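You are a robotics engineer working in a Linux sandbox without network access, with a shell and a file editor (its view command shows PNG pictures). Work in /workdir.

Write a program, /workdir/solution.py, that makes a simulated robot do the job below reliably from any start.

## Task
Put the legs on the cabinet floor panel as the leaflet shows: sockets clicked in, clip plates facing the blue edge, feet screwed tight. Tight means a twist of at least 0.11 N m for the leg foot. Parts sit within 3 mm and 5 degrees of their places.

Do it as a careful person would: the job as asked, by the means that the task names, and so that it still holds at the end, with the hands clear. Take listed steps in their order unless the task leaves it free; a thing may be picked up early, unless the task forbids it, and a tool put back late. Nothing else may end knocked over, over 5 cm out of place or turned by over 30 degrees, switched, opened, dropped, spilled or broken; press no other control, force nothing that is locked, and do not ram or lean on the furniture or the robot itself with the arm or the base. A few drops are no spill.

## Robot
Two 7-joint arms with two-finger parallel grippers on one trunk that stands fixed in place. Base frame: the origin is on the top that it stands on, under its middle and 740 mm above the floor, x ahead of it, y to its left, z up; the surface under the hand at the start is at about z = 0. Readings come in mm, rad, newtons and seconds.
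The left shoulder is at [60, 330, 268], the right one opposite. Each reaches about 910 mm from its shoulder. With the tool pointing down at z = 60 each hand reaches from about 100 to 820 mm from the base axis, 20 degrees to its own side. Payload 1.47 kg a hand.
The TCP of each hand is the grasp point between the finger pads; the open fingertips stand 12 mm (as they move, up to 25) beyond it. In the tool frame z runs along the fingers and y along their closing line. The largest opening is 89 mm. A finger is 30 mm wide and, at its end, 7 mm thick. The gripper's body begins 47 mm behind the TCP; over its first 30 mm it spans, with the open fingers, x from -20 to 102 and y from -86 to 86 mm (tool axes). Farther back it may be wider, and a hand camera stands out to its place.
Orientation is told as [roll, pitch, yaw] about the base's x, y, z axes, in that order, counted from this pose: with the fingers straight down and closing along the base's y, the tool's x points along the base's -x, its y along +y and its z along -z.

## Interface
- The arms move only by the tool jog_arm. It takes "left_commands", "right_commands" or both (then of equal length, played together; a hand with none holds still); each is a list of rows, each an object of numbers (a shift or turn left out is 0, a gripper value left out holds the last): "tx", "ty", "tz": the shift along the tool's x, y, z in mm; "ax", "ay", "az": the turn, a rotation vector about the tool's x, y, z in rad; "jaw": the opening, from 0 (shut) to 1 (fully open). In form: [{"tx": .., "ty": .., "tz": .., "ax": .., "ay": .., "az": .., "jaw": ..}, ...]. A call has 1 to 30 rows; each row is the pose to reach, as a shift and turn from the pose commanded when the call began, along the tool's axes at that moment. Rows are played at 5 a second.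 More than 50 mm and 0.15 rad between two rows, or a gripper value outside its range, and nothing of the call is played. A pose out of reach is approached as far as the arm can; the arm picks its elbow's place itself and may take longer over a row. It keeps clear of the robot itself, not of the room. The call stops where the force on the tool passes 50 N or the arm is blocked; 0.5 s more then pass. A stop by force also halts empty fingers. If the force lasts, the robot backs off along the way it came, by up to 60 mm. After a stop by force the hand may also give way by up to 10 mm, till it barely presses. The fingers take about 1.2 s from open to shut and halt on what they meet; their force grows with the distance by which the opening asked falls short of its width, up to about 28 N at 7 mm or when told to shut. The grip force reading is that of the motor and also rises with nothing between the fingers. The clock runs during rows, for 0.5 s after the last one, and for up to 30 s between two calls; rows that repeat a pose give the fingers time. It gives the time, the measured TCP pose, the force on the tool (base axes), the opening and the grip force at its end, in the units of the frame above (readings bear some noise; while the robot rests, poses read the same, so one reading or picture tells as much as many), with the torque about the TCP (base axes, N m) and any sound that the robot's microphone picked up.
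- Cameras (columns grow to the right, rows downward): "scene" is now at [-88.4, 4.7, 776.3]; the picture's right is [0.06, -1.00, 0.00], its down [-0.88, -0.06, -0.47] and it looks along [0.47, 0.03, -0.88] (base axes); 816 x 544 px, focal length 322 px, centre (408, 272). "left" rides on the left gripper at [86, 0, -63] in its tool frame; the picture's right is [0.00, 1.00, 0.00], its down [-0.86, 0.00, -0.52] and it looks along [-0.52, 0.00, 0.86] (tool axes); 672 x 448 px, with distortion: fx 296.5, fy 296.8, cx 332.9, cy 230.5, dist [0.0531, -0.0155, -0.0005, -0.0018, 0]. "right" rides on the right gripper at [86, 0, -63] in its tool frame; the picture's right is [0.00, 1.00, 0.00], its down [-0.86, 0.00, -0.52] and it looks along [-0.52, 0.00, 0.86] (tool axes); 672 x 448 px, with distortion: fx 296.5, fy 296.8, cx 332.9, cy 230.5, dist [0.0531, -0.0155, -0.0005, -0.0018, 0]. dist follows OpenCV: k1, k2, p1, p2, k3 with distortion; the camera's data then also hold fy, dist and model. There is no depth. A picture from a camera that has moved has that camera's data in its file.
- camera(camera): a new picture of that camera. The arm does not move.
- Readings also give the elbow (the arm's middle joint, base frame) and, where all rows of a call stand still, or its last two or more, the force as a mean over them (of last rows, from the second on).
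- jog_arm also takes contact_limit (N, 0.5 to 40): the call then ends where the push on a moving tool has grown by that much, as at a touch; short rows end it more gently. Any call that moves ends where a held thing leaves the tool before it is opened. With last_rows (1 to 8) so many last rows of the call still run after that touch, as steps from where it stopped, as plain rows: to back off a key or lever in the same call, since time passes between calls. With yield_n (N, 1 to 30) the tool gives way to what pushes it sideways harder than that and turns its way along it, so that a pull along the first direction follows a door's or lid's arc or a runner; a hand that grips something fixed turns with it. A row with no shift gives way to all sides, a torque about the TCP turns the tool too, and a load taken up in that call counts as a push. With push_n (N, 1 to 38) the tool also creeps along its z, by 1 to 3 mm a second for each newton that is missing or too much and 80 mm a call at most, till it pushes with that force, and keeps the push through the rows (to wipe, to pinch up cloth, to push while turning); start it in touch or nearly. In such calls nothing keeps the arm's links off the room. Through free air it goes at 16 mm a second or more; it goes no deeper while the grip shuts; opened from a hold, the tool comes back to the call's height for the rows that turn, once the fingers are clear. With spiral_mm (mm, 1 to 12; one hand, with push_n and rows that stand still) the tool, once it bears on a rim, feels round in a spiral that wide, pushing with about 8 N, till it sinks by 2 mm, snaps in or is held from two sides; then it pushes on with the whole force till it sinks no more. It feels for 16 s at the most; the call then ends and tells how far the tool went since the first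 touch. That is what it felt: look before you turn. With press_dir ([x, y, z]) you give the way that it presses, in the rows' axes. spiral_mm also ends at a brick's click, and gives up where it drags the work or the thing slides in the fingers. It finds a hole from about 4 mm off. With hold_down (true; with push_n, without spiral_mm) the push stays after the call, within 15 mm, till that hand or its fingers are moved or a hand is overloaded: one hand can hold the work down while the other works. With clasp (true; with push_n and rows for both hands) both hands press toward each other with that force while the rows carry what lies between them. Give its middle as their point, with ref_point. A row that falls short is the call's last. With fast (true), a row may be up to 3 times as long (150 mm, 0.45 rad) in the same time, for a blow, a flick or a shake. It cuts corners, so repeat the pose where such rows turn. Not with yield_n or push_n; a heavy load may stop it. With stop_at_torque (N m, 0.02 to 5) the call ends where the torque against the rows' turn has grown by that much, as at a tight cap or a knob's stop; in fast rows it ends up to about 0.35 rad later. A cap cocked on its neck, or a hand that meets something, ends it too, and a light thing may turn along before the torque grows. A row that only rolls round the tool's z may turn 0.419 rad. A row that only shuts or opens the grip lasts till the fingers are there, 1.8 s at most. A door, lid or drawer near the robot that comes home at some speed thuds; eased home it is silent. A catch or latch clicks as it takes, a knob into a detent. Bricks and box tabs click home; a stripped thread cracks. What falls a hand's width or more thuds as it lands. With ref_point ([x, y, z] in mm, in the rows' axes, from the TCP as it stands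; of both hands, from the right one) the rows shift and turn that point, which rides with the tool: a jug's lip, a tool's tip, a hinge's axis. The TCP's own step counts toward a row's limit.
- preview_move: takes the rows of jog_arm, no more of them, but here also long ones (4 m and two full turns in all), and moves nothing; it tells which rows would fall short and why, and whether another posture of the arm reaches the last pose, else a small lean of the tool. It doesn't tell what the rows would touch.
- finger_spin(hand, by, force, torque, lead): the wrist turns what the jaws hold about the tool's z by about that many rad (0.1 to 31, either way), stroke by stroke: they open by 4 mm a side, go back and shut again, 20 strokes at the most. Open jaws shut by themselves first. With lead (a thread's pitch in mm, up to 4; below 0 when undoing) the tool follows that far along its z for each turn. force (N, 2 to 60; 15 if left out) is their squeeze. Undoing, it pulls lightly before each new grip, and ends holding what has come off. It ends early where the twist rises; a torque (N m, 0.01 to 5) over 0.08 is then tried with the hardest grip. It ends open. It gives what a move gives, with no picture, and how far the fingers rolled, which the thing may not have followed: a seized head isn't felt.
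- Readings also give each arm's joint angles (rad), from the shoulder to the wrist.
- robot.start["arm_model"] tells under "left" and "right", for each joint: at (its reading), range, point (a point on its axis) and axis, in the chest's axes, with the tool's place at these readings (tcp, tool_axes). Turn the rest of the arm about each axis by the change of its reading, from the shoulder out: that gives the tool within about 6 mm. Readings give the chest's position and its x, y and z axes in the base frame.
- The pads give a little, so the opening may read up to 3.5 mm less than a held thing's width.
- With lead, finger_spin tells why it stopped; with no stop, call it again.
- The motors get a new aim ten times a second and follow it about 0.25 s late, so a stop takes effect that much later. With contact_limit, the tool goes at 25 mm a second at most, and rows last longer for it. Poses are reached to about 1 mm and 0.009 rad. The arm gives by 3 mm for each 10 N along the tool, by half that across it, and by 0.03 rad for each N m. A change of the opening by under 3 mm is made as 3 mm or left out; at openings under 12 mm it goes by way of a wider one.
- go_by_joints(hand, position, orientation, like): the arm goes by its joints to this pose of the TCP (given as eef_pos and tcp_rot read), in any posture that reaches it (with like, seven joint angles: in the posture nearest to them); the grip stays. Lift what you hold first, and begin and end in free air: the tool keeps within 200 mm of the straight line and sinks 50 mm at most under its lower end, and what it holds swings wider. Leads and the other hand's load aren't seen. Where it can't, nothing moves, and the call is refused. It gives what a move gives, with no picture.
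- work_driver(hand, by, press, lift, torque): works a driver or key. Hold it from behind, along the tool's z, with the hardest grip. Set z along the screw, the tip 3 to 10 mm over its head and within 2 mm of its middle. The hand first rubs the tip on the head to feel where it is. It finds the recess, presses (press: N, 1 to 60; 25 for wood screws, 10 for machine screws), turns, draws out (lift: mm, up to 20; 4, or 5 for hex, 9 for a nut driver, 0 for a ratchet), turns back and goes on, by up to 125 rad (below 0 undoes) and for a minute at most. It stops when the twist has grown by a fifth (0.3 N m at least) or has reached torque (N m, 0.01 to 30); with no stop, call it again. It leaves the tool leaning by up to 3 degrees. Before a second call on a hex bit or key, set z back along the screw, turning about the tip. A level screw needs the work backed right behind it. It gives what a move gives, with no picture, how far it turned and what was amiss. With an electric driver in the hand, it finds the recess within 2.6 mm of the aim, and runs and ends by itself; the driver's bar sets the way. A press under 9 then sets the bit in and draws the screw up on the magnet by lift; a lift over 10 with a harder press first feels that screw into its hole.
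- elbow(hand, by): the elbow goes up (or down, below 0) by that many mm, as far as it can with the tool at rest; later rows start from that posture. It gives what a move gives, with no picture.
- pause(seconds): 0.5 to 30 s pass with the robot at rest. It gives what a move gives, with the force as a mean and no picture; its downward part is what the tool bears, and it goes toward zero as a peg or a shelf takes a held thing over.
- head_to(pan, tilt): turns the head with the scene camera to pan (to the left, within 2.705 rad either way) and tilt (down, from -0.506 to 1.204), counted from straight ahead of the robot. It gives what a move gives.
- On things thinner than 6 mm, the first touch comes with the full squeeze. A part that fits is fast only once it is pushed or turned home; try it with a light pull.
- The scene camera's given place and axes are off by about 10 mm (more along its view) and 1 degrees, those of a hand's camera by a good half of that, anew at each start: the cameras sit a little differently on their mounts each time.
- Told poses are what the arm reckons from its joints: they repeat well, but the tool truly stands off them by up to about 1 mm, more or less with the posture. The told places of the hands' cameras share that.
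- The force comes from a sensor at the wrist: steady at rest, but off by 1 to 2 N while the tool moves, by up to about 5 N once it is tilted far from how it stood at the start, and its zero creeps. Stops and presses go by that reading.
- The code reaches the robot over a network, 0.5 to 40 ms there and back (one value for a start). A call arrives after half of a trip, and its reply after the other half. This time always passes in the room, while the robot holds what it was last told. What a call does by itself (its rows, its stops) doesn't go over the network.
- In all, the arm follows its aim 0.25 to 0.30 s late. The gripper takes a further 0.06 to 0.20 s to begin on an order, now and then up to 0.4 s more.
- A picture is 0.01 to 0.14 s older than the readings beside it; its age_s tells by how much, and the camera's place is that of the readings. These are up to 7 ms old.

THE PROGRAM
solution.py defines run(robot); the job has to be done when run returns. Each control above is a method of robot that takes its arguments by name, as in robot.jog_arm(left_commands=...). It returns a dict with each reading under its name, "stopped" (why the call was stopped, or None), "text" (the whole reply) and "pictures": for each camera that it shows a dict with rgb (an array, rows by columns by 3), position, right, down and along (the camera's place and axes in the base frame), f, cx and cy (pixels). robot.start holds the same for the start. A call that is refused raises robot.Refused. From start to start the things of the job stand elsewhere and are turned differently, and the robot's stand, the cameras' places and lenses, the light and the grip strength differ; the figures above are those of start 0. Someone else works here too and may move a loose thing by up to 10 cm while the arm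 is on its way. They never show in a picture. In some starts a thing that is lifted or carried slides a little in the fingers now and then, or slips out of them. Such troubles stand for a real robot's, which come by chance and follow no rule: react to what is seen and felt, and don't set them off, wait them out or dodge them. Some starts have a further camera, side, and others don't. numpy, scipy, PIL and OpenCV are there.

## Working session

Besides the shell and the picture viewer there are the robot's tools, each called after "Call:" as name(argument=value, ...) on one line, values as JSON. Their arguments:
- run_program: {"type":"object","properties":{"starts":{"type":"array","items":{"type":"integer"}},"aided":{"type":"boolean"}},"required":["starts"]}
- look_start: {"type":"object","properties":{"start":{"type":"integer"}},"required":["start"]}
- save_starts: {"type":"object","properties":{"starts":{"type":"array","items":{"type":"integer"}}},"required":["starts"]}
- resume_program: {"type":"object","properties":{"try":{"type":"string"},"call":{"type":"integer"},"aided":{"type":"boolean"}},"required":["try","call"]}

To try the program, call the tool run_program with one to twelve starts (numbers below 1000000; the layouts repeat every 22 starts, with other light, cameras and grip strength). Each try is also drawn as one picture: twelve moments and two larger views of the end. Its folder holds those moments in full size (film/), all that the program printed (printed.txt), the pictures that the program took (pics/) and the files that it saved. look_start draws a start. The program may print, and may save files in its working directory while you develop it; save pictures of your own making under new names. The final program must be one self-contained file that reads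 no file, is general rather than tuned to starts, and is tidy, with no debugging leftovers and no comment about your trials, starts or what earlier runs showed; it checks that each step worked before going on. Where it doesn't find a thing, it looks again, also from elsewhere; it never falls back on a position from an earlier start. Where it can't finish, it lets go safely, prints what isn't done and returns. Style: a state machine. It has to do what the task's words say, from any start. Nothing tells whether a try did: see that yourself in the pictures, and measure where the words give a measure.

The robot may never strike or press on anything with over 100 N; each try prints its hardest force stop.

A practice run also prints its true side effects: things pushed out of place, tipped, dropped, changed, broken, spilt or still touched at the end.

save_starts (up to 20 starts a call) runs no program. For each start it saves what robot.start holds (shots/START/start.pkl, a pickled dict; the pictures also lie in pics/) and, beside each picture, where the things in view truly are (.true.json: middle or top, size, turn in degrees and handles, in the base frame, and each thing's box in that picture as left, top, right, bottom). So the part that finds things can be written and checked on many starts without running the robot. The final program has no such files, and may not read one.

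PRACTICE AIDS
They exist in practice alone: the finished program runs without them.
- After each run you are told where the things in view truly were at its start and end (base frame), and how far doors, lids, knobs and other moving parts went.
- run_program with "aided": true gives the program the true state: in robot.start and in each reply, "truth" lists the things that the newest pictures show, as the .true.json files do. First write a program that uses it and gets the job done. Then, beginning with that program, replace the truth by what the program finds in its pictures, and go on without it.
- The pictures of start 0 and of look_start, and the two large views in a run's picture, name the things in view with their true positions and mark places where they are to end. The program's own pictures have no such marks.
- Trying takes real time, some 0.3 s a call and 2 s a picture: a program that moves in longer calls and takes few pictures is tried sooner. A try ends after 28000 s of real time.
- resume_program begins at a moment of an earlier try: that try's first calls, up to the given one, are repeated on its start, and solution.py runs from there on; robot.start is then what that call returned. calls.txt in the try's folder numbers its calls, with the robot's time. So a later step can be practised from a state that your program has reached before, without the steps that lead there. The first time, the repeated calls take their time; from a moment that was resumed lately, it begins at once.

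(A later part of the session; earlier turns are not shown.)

```bash
cd /workdir; cat src/e_find.py src/f_room.py src/g_body.py
```

```text
# ------------------------------------------------------------------------------- finding parts

def outline(view, pieces, pose, hidden):
    """Points on the silhouette of these pieces, with their pixels and outward normals."""
    points, normals, hulls = [], [], []
    for piece in pieces:
        pixels = view.project(apply(pose, piece))
        order = cv2.convexHull(pixels.astype(np.float32), returnPoints=False)[:, 0]
        sides = np.roll(pixels[order], -1, 0) - pixels[order]
        outward = unit(sides[:, ::-1] * (1, -1))
        hulls.append((outward, (outward * pixels[order]).sum(1)))
        lengths = np.r_[0, np.cumsum(np.linalg.norm(sides, axis=1))]
        at = np.interp(np.arange(1, lengths[-1], max(2.5, lengths[-1] / 150)), lengths, np.arange(len(lengths)))
        side, share = at.astype(int), (at % 1)[:, None]
        points.append(piece[order[side]] * (1 - share) + piece[np.roll(order, -1)[side]] * share)
        normals.append(outward[side])
    points, normals = np.vstack(points), np.vstack(normals)
    pixels = view.project(apply(pose, points))
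    free = np.all([((pixels + normals * step) @ outward.T - levels).max(1) > 0
                   for outward, levels in hulls for step in (0.5, 2.5)], 0)
    shown = free & view.shows(pixels, hidden)
    return points[shown], pixels[shown], normals[shown], shown.sum() / max(free.sum(), 1)


def fit_outline(view, pieces, image, pose, pivot, spread, hidden, reaches):
    """Move a pose till the silhouette lies on the edges where the image rises outward.

    The pose shifts and turns in the pivot frame; spread tells how far it may be off along each of
    the six freedoms. Gives the pose, the share of the outline that lies on an edge, and the share shown."""
    spread, values, local = np.array(spread, float), np.zeros(6), inverse(pivot) @ pose

    def moved(v):
        return pivot @ frame(v[:3] * spread[:3], turn(v[3:] * spread[3:])) @ local

    for reach in reaches:
        points, pixels, normals, shown = outline(view, pieces, moved(values), hidden)
        if len(points) < 12:
            return pose, 0.0, shown
        offsets, rise = view.find_edges(image, pixels, normals, reach)
        strength = ramp(rise, 0.02, max(0.05, 0.6 * np.median(rise)))
        found = (pixels * normals).sum(1) + offsets

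        def misses(v):
            return (view.project(apply(moved(v), points)) * normals).sum(1) - found

        miss = misses(values)
        slopes = np.stack([(misses(values + 0.01 * step) - miss) / 0.01 for step in np.eye(6)], 1)
        change = np.zeros(6)
        for scale in reach * np.array([1, 0.5, 0.25, 0.2, 0.2]):
            weight = 0.5 * strength / (1 + ((miss + slopes @ change) / scale) ** 2)
            change = -np.linalg.solve((slopes.T * weight) @ slopes + np.eye(6), slopes.T @ (weight * miss) + values)
        values = values + change
    return moved(values), np.mean(strength * ramp(-np.abs(misses(values)), -1.6, -0.8)), shown


def fit_part(view, kind, pose, pivot, spread, hidden, reaches=(8, 5, 3, 2.5)):
    """Fit a part's pose; its score is high where its outline lies on edges, with no wood inside."""
    image = view.warm + kind.darkness * view.bright
    pose, agreement, shown = fit_outline(view, kind.pieces, image, pose, pivot, spread, hidden, reaches)
    not_wood = mean_at(view, 1 - view.wood, apply(pose, kind.inner), view.fingers)
    return Part(kind, pose, agreement * not_wood * ramp(shown, 0.1, 0.25), shown,
                np.linalg.norm(pose[:3, 3] - view.centre) / max(shown, 0.05))


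def best_fit(fits):
    return max(fits, key=lambda part: part.score)


def mean_at(view, image, points, hidden):
    """The image's mean at these sets of points; it shrinks where few of a set are shown."""
    pixels = view.project(points)
    shown = view.shows(pixels, hidden)
    return (sample(image, pixels) * shown).sum(-1) / np.maximum(shown.sum(-1), 0.35 * shown.shape[-1])


def right_tone(view, kind, marks, hidden):
    return ramp(mean_at(view, view.dark if kind.darkness > 0 else view.light, marks, hidden), 0.4, 0.8)


def likeness(view, kind, places, axes, hidden):
    """How well the colours agree with a part of this kind at each of these places."""
    not_wood = mean_at(view, 1 - view.wood, places[:, None] + kind.inner @ axes.T, hidden)
    return not_wood * right_tone(view, kind, places[:, None] + kind.marks @ axes.T, hidden)


def propose(view, kind, spots, hidden):
    """Poses, standing on some of these spots, at which the colours agree with the kind."""
    if kind is CLIP:
        spots = spots[mean_at(view, view.light, spots[:, None] + circle(22, 19, 12), hidden) > 0.4]
        spots = spots[mean_at(view, view.light, spots[:, None] + circle(5, 10, 5), hidden) < 0.4]
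        yaws = np.arange(0, 360, 10) * DEG
    else:
        spots = spots[mean_at(view, 1 - view.wood, spots[:, None] + kind.inner[::7], hidden) > 0.6]
        yaws = [0.0]
    if not len(spots):
        return []
    scores = np.stack([likeness(view, kind, spots, rot_z(yaw), hidden) for yaw in yaws], 1)
    best, poses = scores.max(1), []
    while best.max() > (0.5 if kind is CLIP else 0.7) and len(poses) < 12:
        index = best.argmax()
        near = np.linalg.norm(spots - spots[index], axis=1) < 18
        poses.append(frame(spots[near & (best > best[index] - 0.02)].mean(0), rot_z(yaws[scores[index].argmax()])))
        best[near] = 0
    return poses


def fit_standing(view, kind, pose, hidden):
    """Fit a part that stands on the table or the panel; a leg may lean on something."""
    fit = fit_part(view, kind, pose, pose, (8, 8, 0, 0, 0, 0.3 if kind in (LEG, CLIP) else 0), hidden)
    if kind is LEG and fit.score < 0.6:
        leaning = fit_part(view, kind, pose, pose, (8, 8, 0, 0.05, 0.05, 0.3), hidden)
        if leaning.score > fit.score + 0.15:
            at_grip = apply(leaning.pose, UP * (LEG.tips + 12))
            return replace(leaning, pose=frame((*at_grip[:2], pose[2, 3]), rot_z(yaw_of(leaning.pose))))
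    return fit


def find_parts(view, spots, hidden):
    """The parts that this view shows standing on any of the spots."""
    guesses = [fit_standing(view, kind, pose, hidden) for kind in KINDS for pose in propose(view, kind, spots, hidden)]
    for part in guesses:
        part.score *= right_tone(view, part.kind, apply(part.pose, part.kind.marks), hidden) * ramp(part.shown, 0.2, 0.45)
    parts, taken = [], np.zeros(hidden.shape, np.uint8)
    for part in sorted(guesses, key=lambda part: -part.score):
        cover = view.cover(part.pieces())
        if part.score > 0.5 and (cover & taken).sum() < 0.5 * cover.sum():
            parts.append(part)
            taken |= cover
    return parts


def square_yaw(view, pose, hidden):
    """The pose of a socket, turned so that its axes run along the sides of its square hole."""
    patch = block(np.arange(9, 17.1, 0.5), np.linspace(-9, 9, 13), (SOCKET.height,))
    pixels = view.project(np.stack([apply(pose, patch @ rot_z(yaw).T) for yaw in np.arange(360) * DEG]))
    shade = np.log(sample(view.bright, pixels) + 0.05).reshape(360, -1, 13)
    shown = view.shows(pixels, hidden).reshape(360, -1, 13)
    steps = (np.diff(shade, axis=1) * shown[:, 1:] * shown[:, :-1]).mean(2)
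    score = (steps ** 2).sum(1).reshape(4, 90).sum(0)
    near = score.argmax() + np.arange(-10, 11)
    weight = np.clip(score[near % 90] - 0.85 * score.max(), 0, None) + 1e-9
    return pose @ frame(axes=rot_z(weight @ near / weight.sum() * DEG))


# ------------------------------------------------------------------------------------ the room

SHOULDER = {"left": np.array([60.0, 330.0, 268.0]), "right": np.array([60.0, -330.0, 268.0])}
BESIDE_TABLE = 30     # the hand stays this close to the table unless it is above ROOM_HEIGHT
ROOM_HEIGHT = 290
MAST = [rings((54, 0), (54, 85)), block((-160, 72), (-27, 27), (80, 108)),
        np.vstack([circle(20, 108, 8) + (-6, 0, 0), circle(20, 700, 8) + (-185, 0, 0)])]
ARM_FEET = [piece + (*shoulder[:2], 0) for shoulder in SHOULDER.values()
            for piece in (rings((65, 0), (65, 14)), rings((48, 0), (48, 300)), block((-105, 0), (-28, 28), (10, 70)))]


def find_leaflet(views, panel):
    """Pose of the leaflet that stands behind the panel, or None."""
    along, back = np.linspace(-200, 200, 9), np.linspace(-85, 10, 4)
    paper = np.vstack([block((-94,), along, (5,)), block(back, (-206, 206), (0,))])
    wood = np.vstack([block((-102,), along, (0,)), block(back, (-215, 215), (0,))])
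    places = block(np.arange(225, 330, 4), np.arange(-110, 111, 4), (0,))
    best = (0.3, None)
    for yaw in np.arange(-9, 9.1, 1.5) * DEG:
        shares = []
        for points in (paper, wood):
            total, seen = 0, 1e-3
            for view in views:
                pixels = view.project(apply(panel, places[:, None] + points @ rot_z(yaw).T))
                total, seen = total + sample(view.wood, pixels) * view.shows(pixels), seen + view.shows(pixels)
            shares.append((total / seen).mean(1))
        scores = shares[1] - shares[0]
        if scores.max() > best[0]:
            best = (scores.max(), panel @ frame(places[scores.argmax()], rot_z(yaw)))
    return best[1]


def find_table(views, panel):
    """Corners of the rectangle of wood that the panel lies on."""
    grid = Grid((350, 0), 900, 6)
    total, seen = 0, 1e-3
    for view in views:
        value, shown = grid.read(view, view.wood, 0)
        shown *= np.linalg.norm(grid.points - view.centre, axis=-1) < 750
        total, seen = total + value * shown, seen + shown
    wood = cv2.morphologyEx((total > 0.6 * seen).astype(np.uint8), cv2.MORPH_OPEN, np.ones((7, 7), np.uint8))
    labels = cv2.connectedComponents(wood)[1]
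    top = labels == labels.flat[np.linalg.norm(grid.points - panel[:3, 3], axis=-1).argmin()]
    return cv2.boxPoints(cv2.minAreaRect(grid.points[top][:, :2].astype(np.float32)))


class Room:
    """What is known of the table and of everything on it."""

    def __init__(self, panel, leaflet, table):
        self.panel, self.parts = panel, []
        self.rim = ConvexHull(table).equations
        self.standing = MAST + ARM_FEET + [apply(panel, clamp) for clamp in CLAMPS]
        if leaflet is not None:
            self.standing.append(apply(leaflet, LEAFLET))
        board = apply(panel, block(PANEL_HALF[0] * np.array([-1, 1]), PANEL_HALF[1] * np.array([-1, 1]), (0, PANEL_TOP)))
        self.fixed = [Solid(corners) for corners in self.standing + [board]]
        spots = Grid(table.mean(0), 900, 4).points.reshape(-1, 3)
        self.spots = spots[self.beyond_rim(spots) < -12]
        self.spots[:, 2] = self.level(self.spots)

    def beyond_rim(self, points):
        return (points[..., :2] @ self.rim[:, :2].T + self.rim[:, 2]).max(-1)

    def level(self, points):
        """Height of the surface under the points."""
        return PANEL_TOP * (np.abs(apply(inverse(self.panel), points)[..., :2]) < PANEL_HALF).all(-1)

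    def gaps(self, points, skip=()):
        """Distances of the points from everything but the arms and the parts to skip."""
        beside_table = np.maximum(BESIDE_TABLE - self.beyond_rim(points), points[..., 2] - ROOM_HEIGHT)
        return np.min([points[..., 2], beside_table] + [solid.gaps(points) for solid in self.fixed]
                      + [part.gaps(points) for part in self.parts if part not in skip], 0)

    def canopy(self):
        """The height to keep above on the way, as a loose thing may have been moved."""
        return (LEG.height if self.loose(LEG) else FOOT.height + PANEL_TOP) - 10

    def hole(self, index):
        return self.panel @ frame((*HOLES[index], 0))

    def fitted(self, kind, hole):
        return next((part for part in self.parts if part.kind is kind and part.hole == hole), None)

    def stack(self, hole):
        return [part for part in self.parts if part.hole == hole]

    def hidden(self, view, but=None):
        """Mask of the pixels that show the fingers, fitted parts or, unless one part is looked at, fixed things."""
        pieces = [] if but else list(self.standing)
        for part in (part for part in self.parts if part.hole is not None and part is not but):
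            # A clip is hidden only by what stands above it.
            level = CLIP.seat + CLIP.height if but and but.kind is CLIP and but.hole == part.hole else 0
            pieces += [np.maximum(piece, (-np.inf, -np.inf, level)) for piece in part.pieces()
                       if piece[:, 2].max() > level]
        return view.fingers | view.cover(pieces, 3)

    def loose(self, kind=None):
        return [part for part in self.parts if part.hole is None and kind in (None, part.kind)]

    def take_in(self, view, hidden):
        """Bring the list of loose parts up to date with a view."""
        sight = 1.7 * view.centre[2]
        spots = self.spots[np.linalg.norm(self.spots - view.centre, axis=1) < sight]
        found = find_parts(view, spots[view.shows(view.project(spots), view.fingers * 0)], hidden)
        found = [part for part in found if self.beyond_rim(part.middle()) < -10]
        for part in self.loose():
            pixels = view.project(apply(part.pose, part.kind.inner))
            shown = view.shows(pixels, hidden)
            near = np.linalg.norm(part.middle() - view.centre) < sight
            if near and shown.mean() > 0.7 and sample(view.wood, pixels[shown]).mean() > 0.6:
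                self.parts.remove(part)
        for part in found:
            same = [old for old in self.loose() if flat_distance(old.middle(), part.middle()) < 30]
            if not same:
                self.parts.append(part)
            elif (part.score / part.seen_from > same[0].score / same[0].seen_from
                  or part.score > 0.75 and part.kind is same[0].kind and flat_distance(same[0].middle(), part.middle()) > 8):
                vars(same[0]).update(vars(part), tried=same[0].tried)
        return found


# -------------------------------------------------------------------------- the arms' geometry

MIRROR = {"left": np.array([-1.0, 1, -1, 1, -1, 1, -1]), "right": np.ones(7)}
OUTWARD = {"left": 1, "right": -1}
JOINT_LOW = np.array([-2.9, -1.2, -2.9, 0.15, -2.9, -0.5, -2.9])
JOINT_HIGH = np.array([2.9, 1.9, 2.9, 3.14, 2.9, 2.9, 2.9])
UPPER_ARM, FOREARM, WRIST = np.array([[52.5, 0, 293], [-77.5, 0, 342.5], [-76, 0, 246.8]])
FULL_OPENING = 89.0
FLANGE_TURN = np.diag([-1.0, -1.0, 1.0])


def link_axes(hand, joints):
    """Axes of the shoulder, the upper arm, the forearm, the wrist and the tool."""
    q = joints * MIRROR[hand]
    upper = rot_z(q[0]) @ rot_y(q[1]) @ rot_z(q[2])
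    fore = upper @ rot_y(q[3])
    wrist = fore @ rot_z(q[4]) @ rot_y(q[5])
    return rot_z(q[0]), upper, fore, wrist, wrist @ rot_z(q[6]) @ FLANGE_TURN


def tool_pose(hand, joints):
    _, upper, fore, wrist, tool = link_axes(hand, joints)
    return frame(SHOULDER[hand] + upper @ UPPER_ARM + fore @ FOREARM + wrist @ WRIST, tool)


def posture(hand, pose):
    """The joint angles with the least twist of the arm that reach the pose, or None."""
    reach, flange = pose[:3, 3] - SHOULDER[hand], pose[:3, :3] @ FLANGE_TURN
    lengths = np.linalg.norm(UPPER_ARM), np.linalg.norm(FOREARM)
    best = (0.8, None)
    for swing in np.array([0, 4, -4, 8, -8, 14, -14, 20, -20, 28, -28, 36, -36, 46, -46]) * DEG:
        q7 = wrap(np.pi - heading(flange.T @ reach) + swing)
        wrist = flange @ rot_z(-q7)
        span = wrist.T @ reach - WRIST
        bend = (span @ span - lengths[0] ** 2 - lengths[1] ** 2) / (2 * lengths[0] * lengths[1])
        if abs(bend) > 1:
            continue
        q4 = np.arctan2(UPPER_ARM[0], UPPER_ARM[2]) - np.arctan2(FOREARM[0], FOREARM[2]) + np.arccos(bend)
        rise = (rot_y(-q4) @ UPPER_ARM + FOREARM)[2] / np.hypot(span[0], span[2])
        if abs(rise) > 1:
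            continue
        for sign in (1, -1):
            q6 = wrap(sign * np.arccos(rise) - np.arctan2(span[0], span[2]))
            q5 = wrap(heading(rot_y(-q4) @ UPPER_ARM + FOREARM) - heading(rot_y(q6) @ span))
            upper = wrist @ rot_y(-q6) @ rot_z(-q5) @ rot_y(-q4)
            lean = 1 if upper[2, 0] < 0 else -1
            q = np.array([heading(lean * upper[:, 2]), lean * np.arccos(np.clip(upper[2, 2], -1, 1)),
                          np.arctan2(lean * upper[2, 1], -lean * upper[2, 0]), q4, q5, q6, q7])
            if (q > JOINT_LOW).all() and (q < JOINT_HIGH).all() and q[2] ** 2 + q5 ** 2 < best[0]:
                best = (q[2] ** 2 + q5 ** 2, q * MIRROR[hand])
        if best[0] < 1e-3:
            break
    return best[1]


def balls(centres, radius):
    return np.c_[centres, np.full(len(centres), radius)]


@cache
def hand_balls(opening):
    """Balls (x, y, z, radius) that fill the gripper, in the tool frame; the bulky parts have some slack."""
    pad, tip = opening / 2, finger_reach(opening)
    sides = np.array([-1, 1])
    elbow = np.array([46 + 0.35 * opening, tip - 73 - 0.08 * opening])
    link = np.linspace((pad + 9, tip - 44), elbow, 4)
    return np.vstack([balls(block((-11.5, -4, 4, 11.5), sides * (pad + 3.5), (tip - 3.5,)), 3.6),
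                      balls(block((-9, 0, 9), sides * (pad + 7), tip - np.array([15, 25, 35])), 7.5),
                      *[balls(block((-7, 7), sides * y, (z,)), 12) for y, z in link],
                      balls(block((0,), (-40, -14, 14, 40), (-72,)), 26),
                      balls(block((0,), (-25, 25), (-105, -130)), 37),
                      balls(block((0,), (0,), (-165, -200, -235)), 46),
                      balls([[94, 0, -80], [66, 0, -104], [-40, 0, -100]], 28)])


def arm_balls(hand, joints):
    """Balls that fill the arm: first the column and the shoulder (6), then the upper arm (4), then the rest."""
    shoulder, upper, fore, wrist, _ = link_axes(hand, joints)
    root = SHOULDER[hand]
    elbow = root + upper @ UPPER_ARM
    knee, end = elbow + fore @ (FOREARM * (1, 0, 0.2)), elbow + fore @ FOREARM
    inner = root - 62 * OUTWARD[hand] * shoulder[:, 1]
    outward = OUTWARD[hand] * np.array([[-20.0], [20], [60]])
    return np.vstack([balls(np.linspace(root - 230 * UP, root, 5), 48), balls([inner], 50),
                      balls(np.linspace(inner, elbow, 6)[1:5], 55), balls(elbow + outward * fore[:, 1], 55),
                      balls(np.linspace(knee, end, 5)[:4], 52), balls(end + 0.7 * outward * wrist[:, 1], 50)])


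def placed(pose, spheres):
    return np.c_[apply(pose, spheres[:, :3]), spheres[:, 3]]


def ball_gap(first, second):
    return (np.linalg.norm(first[:, None, :3] - second[:, :3], axis=-1) - first[:, 3:] - second[:, 3]).min()


def tool_axes(camera_heading, lean=0.0):
    """Fingers down with the camera toward this heading; a lean above 0 tips the camera's side down."""
    return rot_z(camera_heading + np.pi) @ TOOL_DOWN @ rot_y(-lean)


def station(hand, outward, radius, height, lean=0.0):
    """A pose at this heading and distance from the arm's foot, with the camera on the far side."""
    angle = outward * OUTWARD[hand]
    return frame(SHOULDER[hand] * (1, 1, 0) + rot_z(angle) @ (radius, 0, height), tool_axes(angle, lean))


def parking(hand):
    return station(hand, 30 * DEG, 270, 350)


def lookout(hand, outward, radius=330):
    """A pose from which the camera looks straight down."""
    return station(hand, outward, radius, 400, -28 * DEG)


@cache
def parked_balls(hand):
    pose = parking(hand)
    return np.vstack([arm_balls(hand, posture(hand, pose)), placed(pose, hand_balls(FULL_OPENING))])
```

```bash
cd /workdir; cat src/h_arm.py
```

```text
# ------------------------------------------------------------------------------ moving an arm

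ROWS_PER_CALL = 18
WAY_MARGIN = 30.0    # the room that a way should have
FLIGHT_GAP = 10.0    # the room that a way by the joints must have
LEAST_GAP = 1.0      # the room that a straight way must have
ROBOT_SLACK = 14.0   # further room between the parts of the robot
LIFTS = ((25, 0), (55, 0), (110, 0), (170, 0), (240, 0), (40, 90), (130, 90))   # up, and out to the open
OPEN_SPOT = np.array([400.0, 0, 0])
GIVE = 0.25          # mm for each N that the hand pushes with, a little less than it truly gives


class Setback(Exception):
    """A step did not go as planned."""


@dataclass(eq=False)
class Stop:
    """A pose on a route, with its joint angles and what it costs to come by it."""
    pose: np.ndarray
    joints: np.ndarray
    cost: float = 0.0


@cache
def detours(hand):
    """The stops that a route may take in between: none, or one high above the table."""
    poses = [station(hand, outward * DEG, radius, height)
             for outward in (30, -10, -50, -85) for radius in (280, 420, 560) for height in (240, 360)]
    return [[]] + [[Stop(pose, posture(hand, pose))] for pose in poses if posture(hand, pose) is not None]


def way_cost(gaps, least):
    """What the lack of room on a way costs."""
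    return np.where(gaps < least, np.inf, np.maximum(WAY_MARGIN - gaps, 0) / 3).sum()


class Arm:
    """One arm with its gripper, its camera and what it holds."""

    def __init__(self, robot, hand, readings):
        self.robot, self.hand, self.readings = robot, hand, readings
        self.eye = Eye()
        self.room = None
        self.load = None           # the part in the fingers, with its pose in the tool frame
        self.width = 0.0           # the opening with which it was gripped
        self.zero = np.zeros(6)    # force and torque as they read with the hand free
        self.sounds = ""           # what was heard since the hand was last free
        self.barred = []           # poses that the arm failed to reach

    # Readings

    def read(self, name):
        return np.array(self.readings[f"{self.hand}_{name}"], float)

    def pose(self):
        return frame(self.read("eef_pos"), Rotation.from_euler("xyz", self.read("tcp_rot")).as_matrix() @ TOOL_DOWN)

    def opening(self):
        return float(self.read("opening"))

    def wrench(self):
        return np.r_[self.read("contact_force"), self.read("ft_torque")] - self.zero

    def tare(self):
        self.zero, self.sounds = self.zero + self.wrench(), ""

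    def holds(self):
        return self.load is not None and self.opening() > self.width - 7

    def distance(self, pose):
        return flat_distance(pose[:3, 3], SHOULDER[self.hand])

    def look(self):
        picture = self.robot.camera(camera=self.hand)["pictures"][self.hand]
        return View(picture, self.eye, self.pose(), self.opening())

    # Plain moves

    def call(self, control, **arguments):
        """Use one of the robot's controls; tells why the robot stopped, if it did."""
        try:
            reply = getattr(self.robot, control)(**arguments)
        except self.robot.Refused as refusal:
            raise Setback(f"{control} was refused: {refusal}") from None
        self.readings.update(reply)
        self.sounds += str(reply.get("heard") or "")
        if self.load and not self.holds():
            raise Setback(f"the {self.load.kind.name} slipped out of the fingers")
        return reply["stopped"]

    def play(self, rows, **options):
        return self.call("jog_arm", **{f"{self.hand}_commands": rows}, **options)

    def follow(self, poses, **options):
        """Go through the poses; tells why the robot stopped, if it did."""
        for first in range(0, len(poses), ROWS_PER_CALL):
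            batch = line(self.pose(), poses[first], 48, 0.14) + poses[first + 1:first + ROWS_PER_CALL]
            steps = [inverse(self.pose()) @ pose for pose in batch]
            stopped = self.play([row(step[:3, 3], turn_vector(step[:3, :3])) for step in steps], **options)
            if stopped:
                return stopped
        return None

    def arrive(self, goal, stopped):
        if stopped or row_count(self.pose(), goal) > 0.35:
            self.barred.append(goal)
            raise Setback(f"the {self.hand} arm did not arrive: {stopped or 'it fell short'}")

    def go(self, poses):
        """Go through the poses; a hand that sinks goes slowly and stops at a touch."""
        sinks = poses[-1][2, 3] < self.pose()[2, 3] - 8
        self.arrive(poses[-1], self.follow(poses, **({"contact_limit": 8} if sinks else {})))

    def move(self, pose, step=25):
        self.go(line(self.pose(), pose, step))

    def fly(self, pose):
        """Go by the joints, through free air, and end in the plain posture."""
        angles = Rotation.from_matrix(pose[:3, :3] @ TOOL_DOWN).as_euler("xyz")
        try:
            stopped = self.call("go_by_joints", hand=self.hand, position=pose[:3, 3].tolist(),
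                                orientation=angles.tolist(), like=posture(self.hand, pose).tolist())
        except Setback:
            if not self.load or self.holds():
                self.barred.append(pose)
            raise
        self.arrive(pose, stopped)

    def grip(self, opening):
        self.play([{"jaw": float(np.clip(opening / FULL_OPENING, 0, 1))}])

    def release(self, room=12):
        self.load = None
        self.grip(self.opening() + room)

    # Fine moves: the arm's aim moves in whole millimetres, so these count from the aim, not from the reading

    def nudge(self, offsets, **options):
        return self.play([row(offset @ self.pose()[:3, :3]) for offset in offsets], **options)

    def align(self, point, goal):
        """Bring a point of the tool over the goal."""
        for _ in range(3):
            step = np.round(goal - apply(self.pose(), point)) * (1, 1, 0)
            if not step.any():
                break
            self.nudge([step, step])

    def feel(self, offset, step, limit):
        """Shift slowly by the offset; tells whether the hand met something."""
        count = int(np.ceil(np.linalg.norm(offset) / step))
        for rows in np.array_split(np.ones(count), int(np.ceil(count / 30))):
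            if self.nudge(np.outer(rows.cumsum(), offset / count), contact_limit=limit):
                return True
        return False

    def lower(self, level, limit):
        """Lower the TCP to this level, past any rubbing, or till the hand bears on something."""
        for _ in range(8):
            depth = self.pose()[2, 3] - level
            if depth < 1 or not self.feel(-UP * depth, 1, limit):
                break
            self.nudge([-UP * min(1 + limit / 2, 3)] * 3)
            if self.wrench()[2] > 2.5:
                break

    def twist(self, point, torque):
        """Turn clockwise about the upright through a point of the tool; tells whether this torque builds up."""
        axes = self.pose()[:3, :3]
        for _ in range(14):
            wrench = self.wrench()
            if wrench[5] - np.cross(axes @ point / 1000, wrench[:3])[2] > torque:
                return True
            self.play([row((0, 0, 0), -0.5 * DEG * UP @ axes)] * 2, ref_point=point.tolist())
        return False

    def unload(self):
        """Rise till the hand hardly pushes down."""
        for _ in range(5):
            if self.wrench()[2] < 4:
                break
            self.nudge([UP * GIVE * self.wrench()[2]] * 2)

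    # Planning

    def hand_gaps(self, poses, opening, skip=(), load=None, floor=0.0):
        """For each pose, the room around the gripper and its load."""
        spheres = hand_balls(opening)
        if load:
            spheres = np.vstack([spheres, balls(apply(load.pose, np.vstack(load.kind.pieces)[::5]), 0)])
        points = np.stack([apply(pose, spheres[:, :3]) for pose in poses])
        return (np.minimum(self.room.gaps(points, skip), points[..., 2] - floor) - spheres[:, 3]).min(1)

    def gaps(self, poses, opening, skip=(), load=None, postures=None, floor=0.0):
        """For each pose, the room around the arm, the other one being parked; none if any pose is out of reach."""
        postures = postures or [posture(self.hand, pose) for pose in poses]
        if any(joints is None for joints in postures) or any(row_count(pose, barred) < 0.7
                                                             for pose in poses for barred in self.barred):
            return np.full(len(poses), -np.inf)
        other = parked_balls(HANDS[1 - HANDS.index(self.hand)])
        arms = np.stack([arm_balls(self.hand, joints) for joints in postures])
        hands = [placed(pose, hand_balls(opening)) for pose in poses]
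        robot = [min(ball_gap(np.vstack([hand, arm]), other), ball_gap(hand, arm[:10]))
                 for arm, hand in zip(arms, hands)]
        return np.min([self.hand_gaps(poses, opening, skip, load, floor), np.array(robot) - ROBOT_SLACK,
                       (self.room.gaps(arms[:, 9:, :3]) - arms[:, 9:, 3]).min(1)], 0)

    def flight_cost(self, start, goal, opening, load):
        """What the way by the joints costs, from one set of joint angles to another."""
        count = int(1.5 * row_count(tool_pose(self.hand, start), tool_pose(self.hand, goal))) + 3
        postures = list(np.linspace(start, goal, count))
        poses = [tool_pose(self.hand, joints) for joints in postures]
        return way_cost(self.gaps(poses, opening, (), load, postures, self.room.canopy()), FLIGHT_GAP)

    def exits(self, pose, joints, opening, load):
        """The stops on straight ways from a pose at which a flight can begin or end."""
        stops = [Stop(pose, joints, 0.0)]
        least = min(LEAST_GAP, self.gaps([pose], opening, (), load, [joints])[0] - 1)
        for up, out in LIFTS:
            stop = shifted(pose, UP * up + out * unit((OPEN_SPOT - pose[:3, 3]) * (1, 1, 0)))
            cost = row_count(pose, stop) + way_cost(self.gaps(line(pose, stop, 30), opening, (), load), least)
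            stops.append(Stop(stop, posture(self.hand, stop), cost))
        return [stop for stop in stops if stop.cost < np.inf
                and self.gaps([stop.pose], opening, (), load, [stop.joints], self.room.canopy())[0] >= FLIGHT_GAP]

    def route(self, start, goal, opening, load=None, joints=None):
        """A short and roomy way to the goal, or None: the pose to rise to first, and the poses to fly to."""
        ends = [(start, posture(self.hand, start) if joints is None else joints), (goal, posture(self.hand, goal))]
        if any(end[1] is None for end in ends):
            return None
        ups, downs = (self.exits(*end, opening, load) for end in ends)
        ways = [[up, *middle, down] for up in ups for down in downs for middle in detours(self.hand)]
        lengths = [sum(3 + stop.cost for stop in way) + sum(row_count(a.pose, b.pose) for a, b in zip(way, way[1:]))
                   for way in ways]
        known, best = {}, (np.inf, None)
        for index in np.argsort(lengths):
            cost, way = lengths[index], ways[index]
            for a, b in zip(way, way[1:]):
                if cost < best[0] and (a, b) not in known:
                    known[a, b] = self.flight_cost(a.joints, b.joints, opening, load)
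                cost += known.get((a, b), 0)
            if cost < best[0]:
                best = (cost, [stop.pose for stop in way])
        return best[1]

    def travel(self, goal):
        """Go to the goal: straight if it is near, else up, across by the joints, and down."""
        near = row_count(self.pose(), goal) < 2.5
        if not (near and self.gaps(line(self.pose(), goal, 15), self.opening(), load=self.load).min() > FLIGHT_GAP):
            for _ in range(3):
                stops = self.route(self.pose(), goal, self.opening(), self.load, self.read("joint angles"))
                if stops is None:
                    self.barred.append(goal)
                    raise Setback(f"the {self.hand} arm has no free way")
                if row_count(self.pose(), stops[0]) < 0.1:
                    break
                self.move(stops[0])
            for pose in stops[1:]:
                self.fly(pose)
        if row_count(self.pose(), goal) > 0.1:
            self.move(goal)
```

```bash
cd /workdir; cat src/i_plan.py
```

```text
# --------------------------------------------------------------------------- grips and places

HOVER = 100.0         # how far behind its grip the hand first looks at a part
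HOVER_AT_PLACE = 75.0
PLATE_WIDTH = 50.0
STROKE_STEP = 7.5 * DEG
LEANS = np.array([0, 20, -20, 30, -30, 40, -40]) * DEG


@dataclass
class Grip:
    """A way of gripping a part; the pose is the tool's, in the part's frame."""
    kind: Kind
    pose: np.ndarray
    width: float
    lean: float
    drawback: float = 0.0
    opening: float = 0.0
    room: float = 0.0


def backed(pose, distance):
    return pose @ frame((0, 0, -distance))


def grip_from_above(kind, closing, lean=0.0, middle=0.0, width=None):
    """The two grips that close along this heading, around a point that far from the part's axis."""
    width = width or kind.width
    tips = max(kind.tips, (17.5 if kind is SOCKET else 3.5) + 15 * abs(np.sin(lean)))
    place = rot_z(closing) @ (middle, 0, tips)
    drawback = 8 * abs(lean) + 3 * (width != kind.width) + (15 * abs(np.cos(closing)) if width == CLIP.width else 0)
    poses = [backed(frame(place, tool_axes(closing + side, lean)), finger_reach(width)) for side in (QUARTER, -QUARTER)]
    return [Grip(kind, pose, width, lean, drawback) for pose in poses]


def grips_across(kind, leans):
    """Grips across an upright part, with which it can be set into its place."""
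    closings = QUARTER + np.arange(-16, 17, 8) * DEG if kind is CLIP else np.arange(0, 180, 10) * DEG
    return [grip for closing in closings for lean in leans for grip in grip_from_above(kind, closing, lean)]


def any_grips(kind):
    """All grips on an upright part; a clip can also be taken lengthwise, or by its wall with one finger inside."""
    ways = grips_across(kind, LEANS)
    if kind is CLIP:
        ways += [grip for lean in LEANS for grip in grip_from_above(kind, 0, lean, 7, 56)]
        walls = [(0, 24, 22)] + [(side * angle * DEG, 18.6, 11) for side in (1, -1) for angle in (70, 80, 90)]
        ways += [grip for closing, middle, width in walls for grip in grip_from_above(kind, closing, 0, middle, width)]
    return ways


def awkwardness(arm, pose):
    """A cost for the turn of the camera toward the arm's own shoulder."""
    return 1.5 * abs(wrap(yaw_of(pose) - heading(pose[:3, 3] - SHOULDER[arm.hand])))


def lift_way(pose):
    raised = shifted(pose, UP * 25)
    return line(pose, raised, 13) + line(raised, backed(raised, HOVER - 25), 25)


def clearing_distance(part, grip):
    """How far behind the grip the open fingertips are still above the part."""
    tips = apply(part.pose @ grip.pose, (0, 0, finger_reach(grip.opening)))[2]
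    top = np.vstack(part.pieces())[:, 2].max()
    return (top + 10 - tips) / np.cos(grip.lean) + 15 * abs(np.tan(grip.lean))


def grip_is_free(arm, part, grip):
    pose = part.pose @ grip.pose
    load = Part(part.kind, inverse(grip.pose))
    return (arm.gaps([pose] + line(pose, backed(pose, HOVER), 20), grip.opening, [part]).min() > 1.5
            and arm.gaps(lift_way(pose)[1:], grip.width, [part], load).min() > 1.5)


def grip_is_reached(arm, part, grip):
    """Whether the arm has a way to the grip, and away from it with its load."""
    pose, load = part.pose @ grip.pose, Part(part.kind, inverse(grip.pose))
    return (arm.route(parking(arm.hand), backed(pose, HOVER), grip.opening)
            and arm.route(lift_way(pose)[-1], parking(arm.hand), grip.width, load))


def best_grip(arm, part, ways, suits=lambda grip: True):
    """Of these grips, the one with the most room around it that the arm can make and that suits, or None."""
    if arm.distance(part.pose) > 850:
        return None
    options = []
    for width in {grip.width for grip in ways}:
        alike = [grip for grip in ways if grip.width == width]
        for slack in (14, 7):
            gaps = arm.hand_gaps([part.pose @ grip.pose for grip in alike], width + slack, [part])
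            options += [replace(grip, opening=width + slack, room=min(gap, 10) + slack / 2)
                        for grip, gap in zip(alike, gaps) if gap > 1.5]
    options.sort(key=lambda grip: awkwardness(arm, part.pose @ grip.pose) + grip.drawback - grip.room
                 + 20 * part.was_tried(backed(part.pose @ grip.pose, HOVER)))
    return next((grip for grip in options if posture(arm.hand, part.pose @ grip.pose) is not None
                 and grip_is_free(arm, part, grip) and suits(grip) and grip_is_reached(arm, part, grip)), None)


def viewpoint(arm, part):
    """A pose from which the arm sees the part from a new side, or None."""
    poses = [backed(frame(part.middle(), tool_axes(side * DEG, lean)), 130)
             for lean in (0, -20 * DEG, 20 * DEG) for side in range(0, 360, 45)]
    poses.sort(key=lambda pose: awkwardness(arm, pose) + 8 * tilt_of(pose @ frame(axes=TOOL_DOWN)))
    return next((pose for pose in poses if not part.was_tried(pose) and arm.gaps([pose], arm.opening())[0] > FLIGHT_GAP
                 and arm.route(arm.pose(), pose, arm.opening())), None)


def seat_pose(room, kind, hole):
    """Where a part belongs; a leg lies square with its socket and a clip's plate faces the blue edge."""
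    if kind is LEG:
        return shifted(room.fitted(SOCKET, hole).pose, UP * (LEG.seat - SOCKET.seat))
    return room.hole(hole) @ frame(UP * kind.seat, rot_z(np.pi))


def best_turn(arm, load, hole):
    """The turn about its axis with which the arm can best set the load into its place, or None."""
    kind, room = load.kind, arm.room
    options = []
    for angle in {CLIP: [0.0], FOOT: np.arange(12) * 30 * DEG}.get(kind, np.arange(4) * QUARTER):
        home = seat_pose(room, kind, hole) @ frame(axes=rot_z(angle)) @ inverse(load.pose)
        way = line(shifted(home, UP * (kind.rim - kind.seat + HOVER_AT_PLACE)), home, 30)
        gap = arm.gaps(way, kind.width + 12, room.stack(hole)).min()
        if gap > 3:
            off_panel = flat_distance(apply(home, (86, 0, 0)), room.panel[:3, 3])
            options.append((awkwardness(arm, home) + off_panel / 15 - min(gap, 25), angle))
    return min(options)[1] if options else None


def servers(arms, kind, hole):
    """The arms that can set a part into this place, each with its lean; upright hands if there are any."""
    for lean in (0, 30 * DEG, 40 * DEG, 20 * DEG):
        loads = [Part(kind, inverse(grip.pose)) for closing in np.array([90, 74, 106] if kind is CLIP else [0, 30, 60]) * DEG
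                 for grip in grip_from_above(kind, closing, lean)]
        able = [(arm, lean) for arm in arms if any(best_turn(arm, load, hole) is not None for load in loads)]
        if able:
            return able
    return []


def direct_way(openings, parts):
    """The first way of taking one of the parts straight to a place: arm, part, grip and hole; or None."""
    for hole, arm, lean in openings:
        for part in parts:
            grip = best_grip(arm, part, grips_across(part.kind, [lean]),
                             lambda grip: best_turn(arm, Part(part.kind, inverse(grip.pose)), hole) is not None)
            if grip:
                return arm, part, grip, hole
    return None


def relay_way(arms, parts):
    """The first way of taking one of the parts at all, to put it down where it is easier to take; or None."""
    for part in parts:
        for arm in sorted(arms, key=lambda arm: arm.distance(part.pose)):
            grip = best_grip(arm, part, any_grips(part.kind))
            if grip:
                return arm, part, grip, None
    return None


def lowest_level(arm, home):
    """How low the TCP may go in setting the load into its place; with a clip, the leg may meet the palm first."""
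    poses = [shifted(home, UP * rise) for rise in range(-2, 30)]
    free = arm.hand_gaps(poses, arm.opening()) > 0.5 if arm.load.kind is CLIP else [True]
    return poses[np.argmax(free)][2, 3]


def stroke_range(arm, turned, opening, hole):
    """The angles between which the hand can turn about a leg; turned(angle, rise) gives its pose."""
    def limit(step):
        angle = 0.0
        while abs(angle) < 150 * DEG and arm.gaps([turned(angle + step, rise) for rise in (0, 10)], opening,
                                                  arm.room.stack(hole)).min() > 4:
            angle += step
        return angle

    first, last = limit(STROKE_STEP), limit(-STROKE_STEP)
    first = min(first, max(90 * DEG, last + 180 * DEG))
    return first, max(last, first - 180 * DEG)


def turning_grip(arm, clip, seat):
    """The tool's pose, in a fitted clip's frame, for turning it into its seat; or None.

    The fingers take the ends of the plate from the front, or else the ring from behind."""
    for lean in np.array([0, 10, 20, 30, 40, -30, -40, -50]) * DEG:
        for side in (1, -1):
            tips = (42 - 15 * lean if lean >= 0 else 0, 0, 6 + 15 * abs(np.sin(lean)) if lean >= 0 else 11)
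            grip = backed(frame(tips, tool_axes(QUARTER * (1 - side), side * lean)), finger_reach(PLATE_WIDTH))
            stops = [backed(clip @ grip, HOVER), clip @ grip, seat @ grip, backed(seat @ grip, HOVER)]
            way = [pose for start, goal in zip(stops, stops[1:]) for pose in line(start, goal, 20)]
            if arm.gaps(way, PLATE_WIDTH + 14, [part for part in arm.room.parts if part.kind is CLIP]).min() > 1:
                return grip
    return None


def best_rest(arm, load, openings):
    """A free pose where the arm can put its load down, if possible to be taken on from there; or None."""
    room, free = arm.room, []
    on_panel = block((0, -40, 35, -85), (0, -45, 45, -80, 80), (PANEL_TOP,))
    beside = block((0, -80, 80), (-300, 300, -380, 380), (0,))
    for place in sorted(np.vstack([on_panel, beside]), key=np.linalg.norm):
        rests = [room.panel @ frame(place, rot_z(angle)) for angle in np.arange(0, 360, 15) * DEG]
        if room.beyond_rim(rests[0][:3, 3]) > -60 or room.gaps(rests[0][None, :3, 3] + UP * 60)[0] < 50 or any(
                part.gaps(rests[0][None, :3, 3] + UP * 10)[0] < 50 for part in room.parts):
            continue
        for rest in sorted(rests, key=lambda rest: awkwardness(arm, rest @ inverse(load.pose))):
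            home = rest @ inverse(load.pose)
            if arm.gaps([home] + lift_way(home), arm.width + 16).min() > 2:
                free.append(rest)
                if len(free) < 60 and direct_way(openings, [Part(load.kind, rest)]):
                    return rest
                if load.kind is not CLIP:
                    break
    return free[0] if free else None
```

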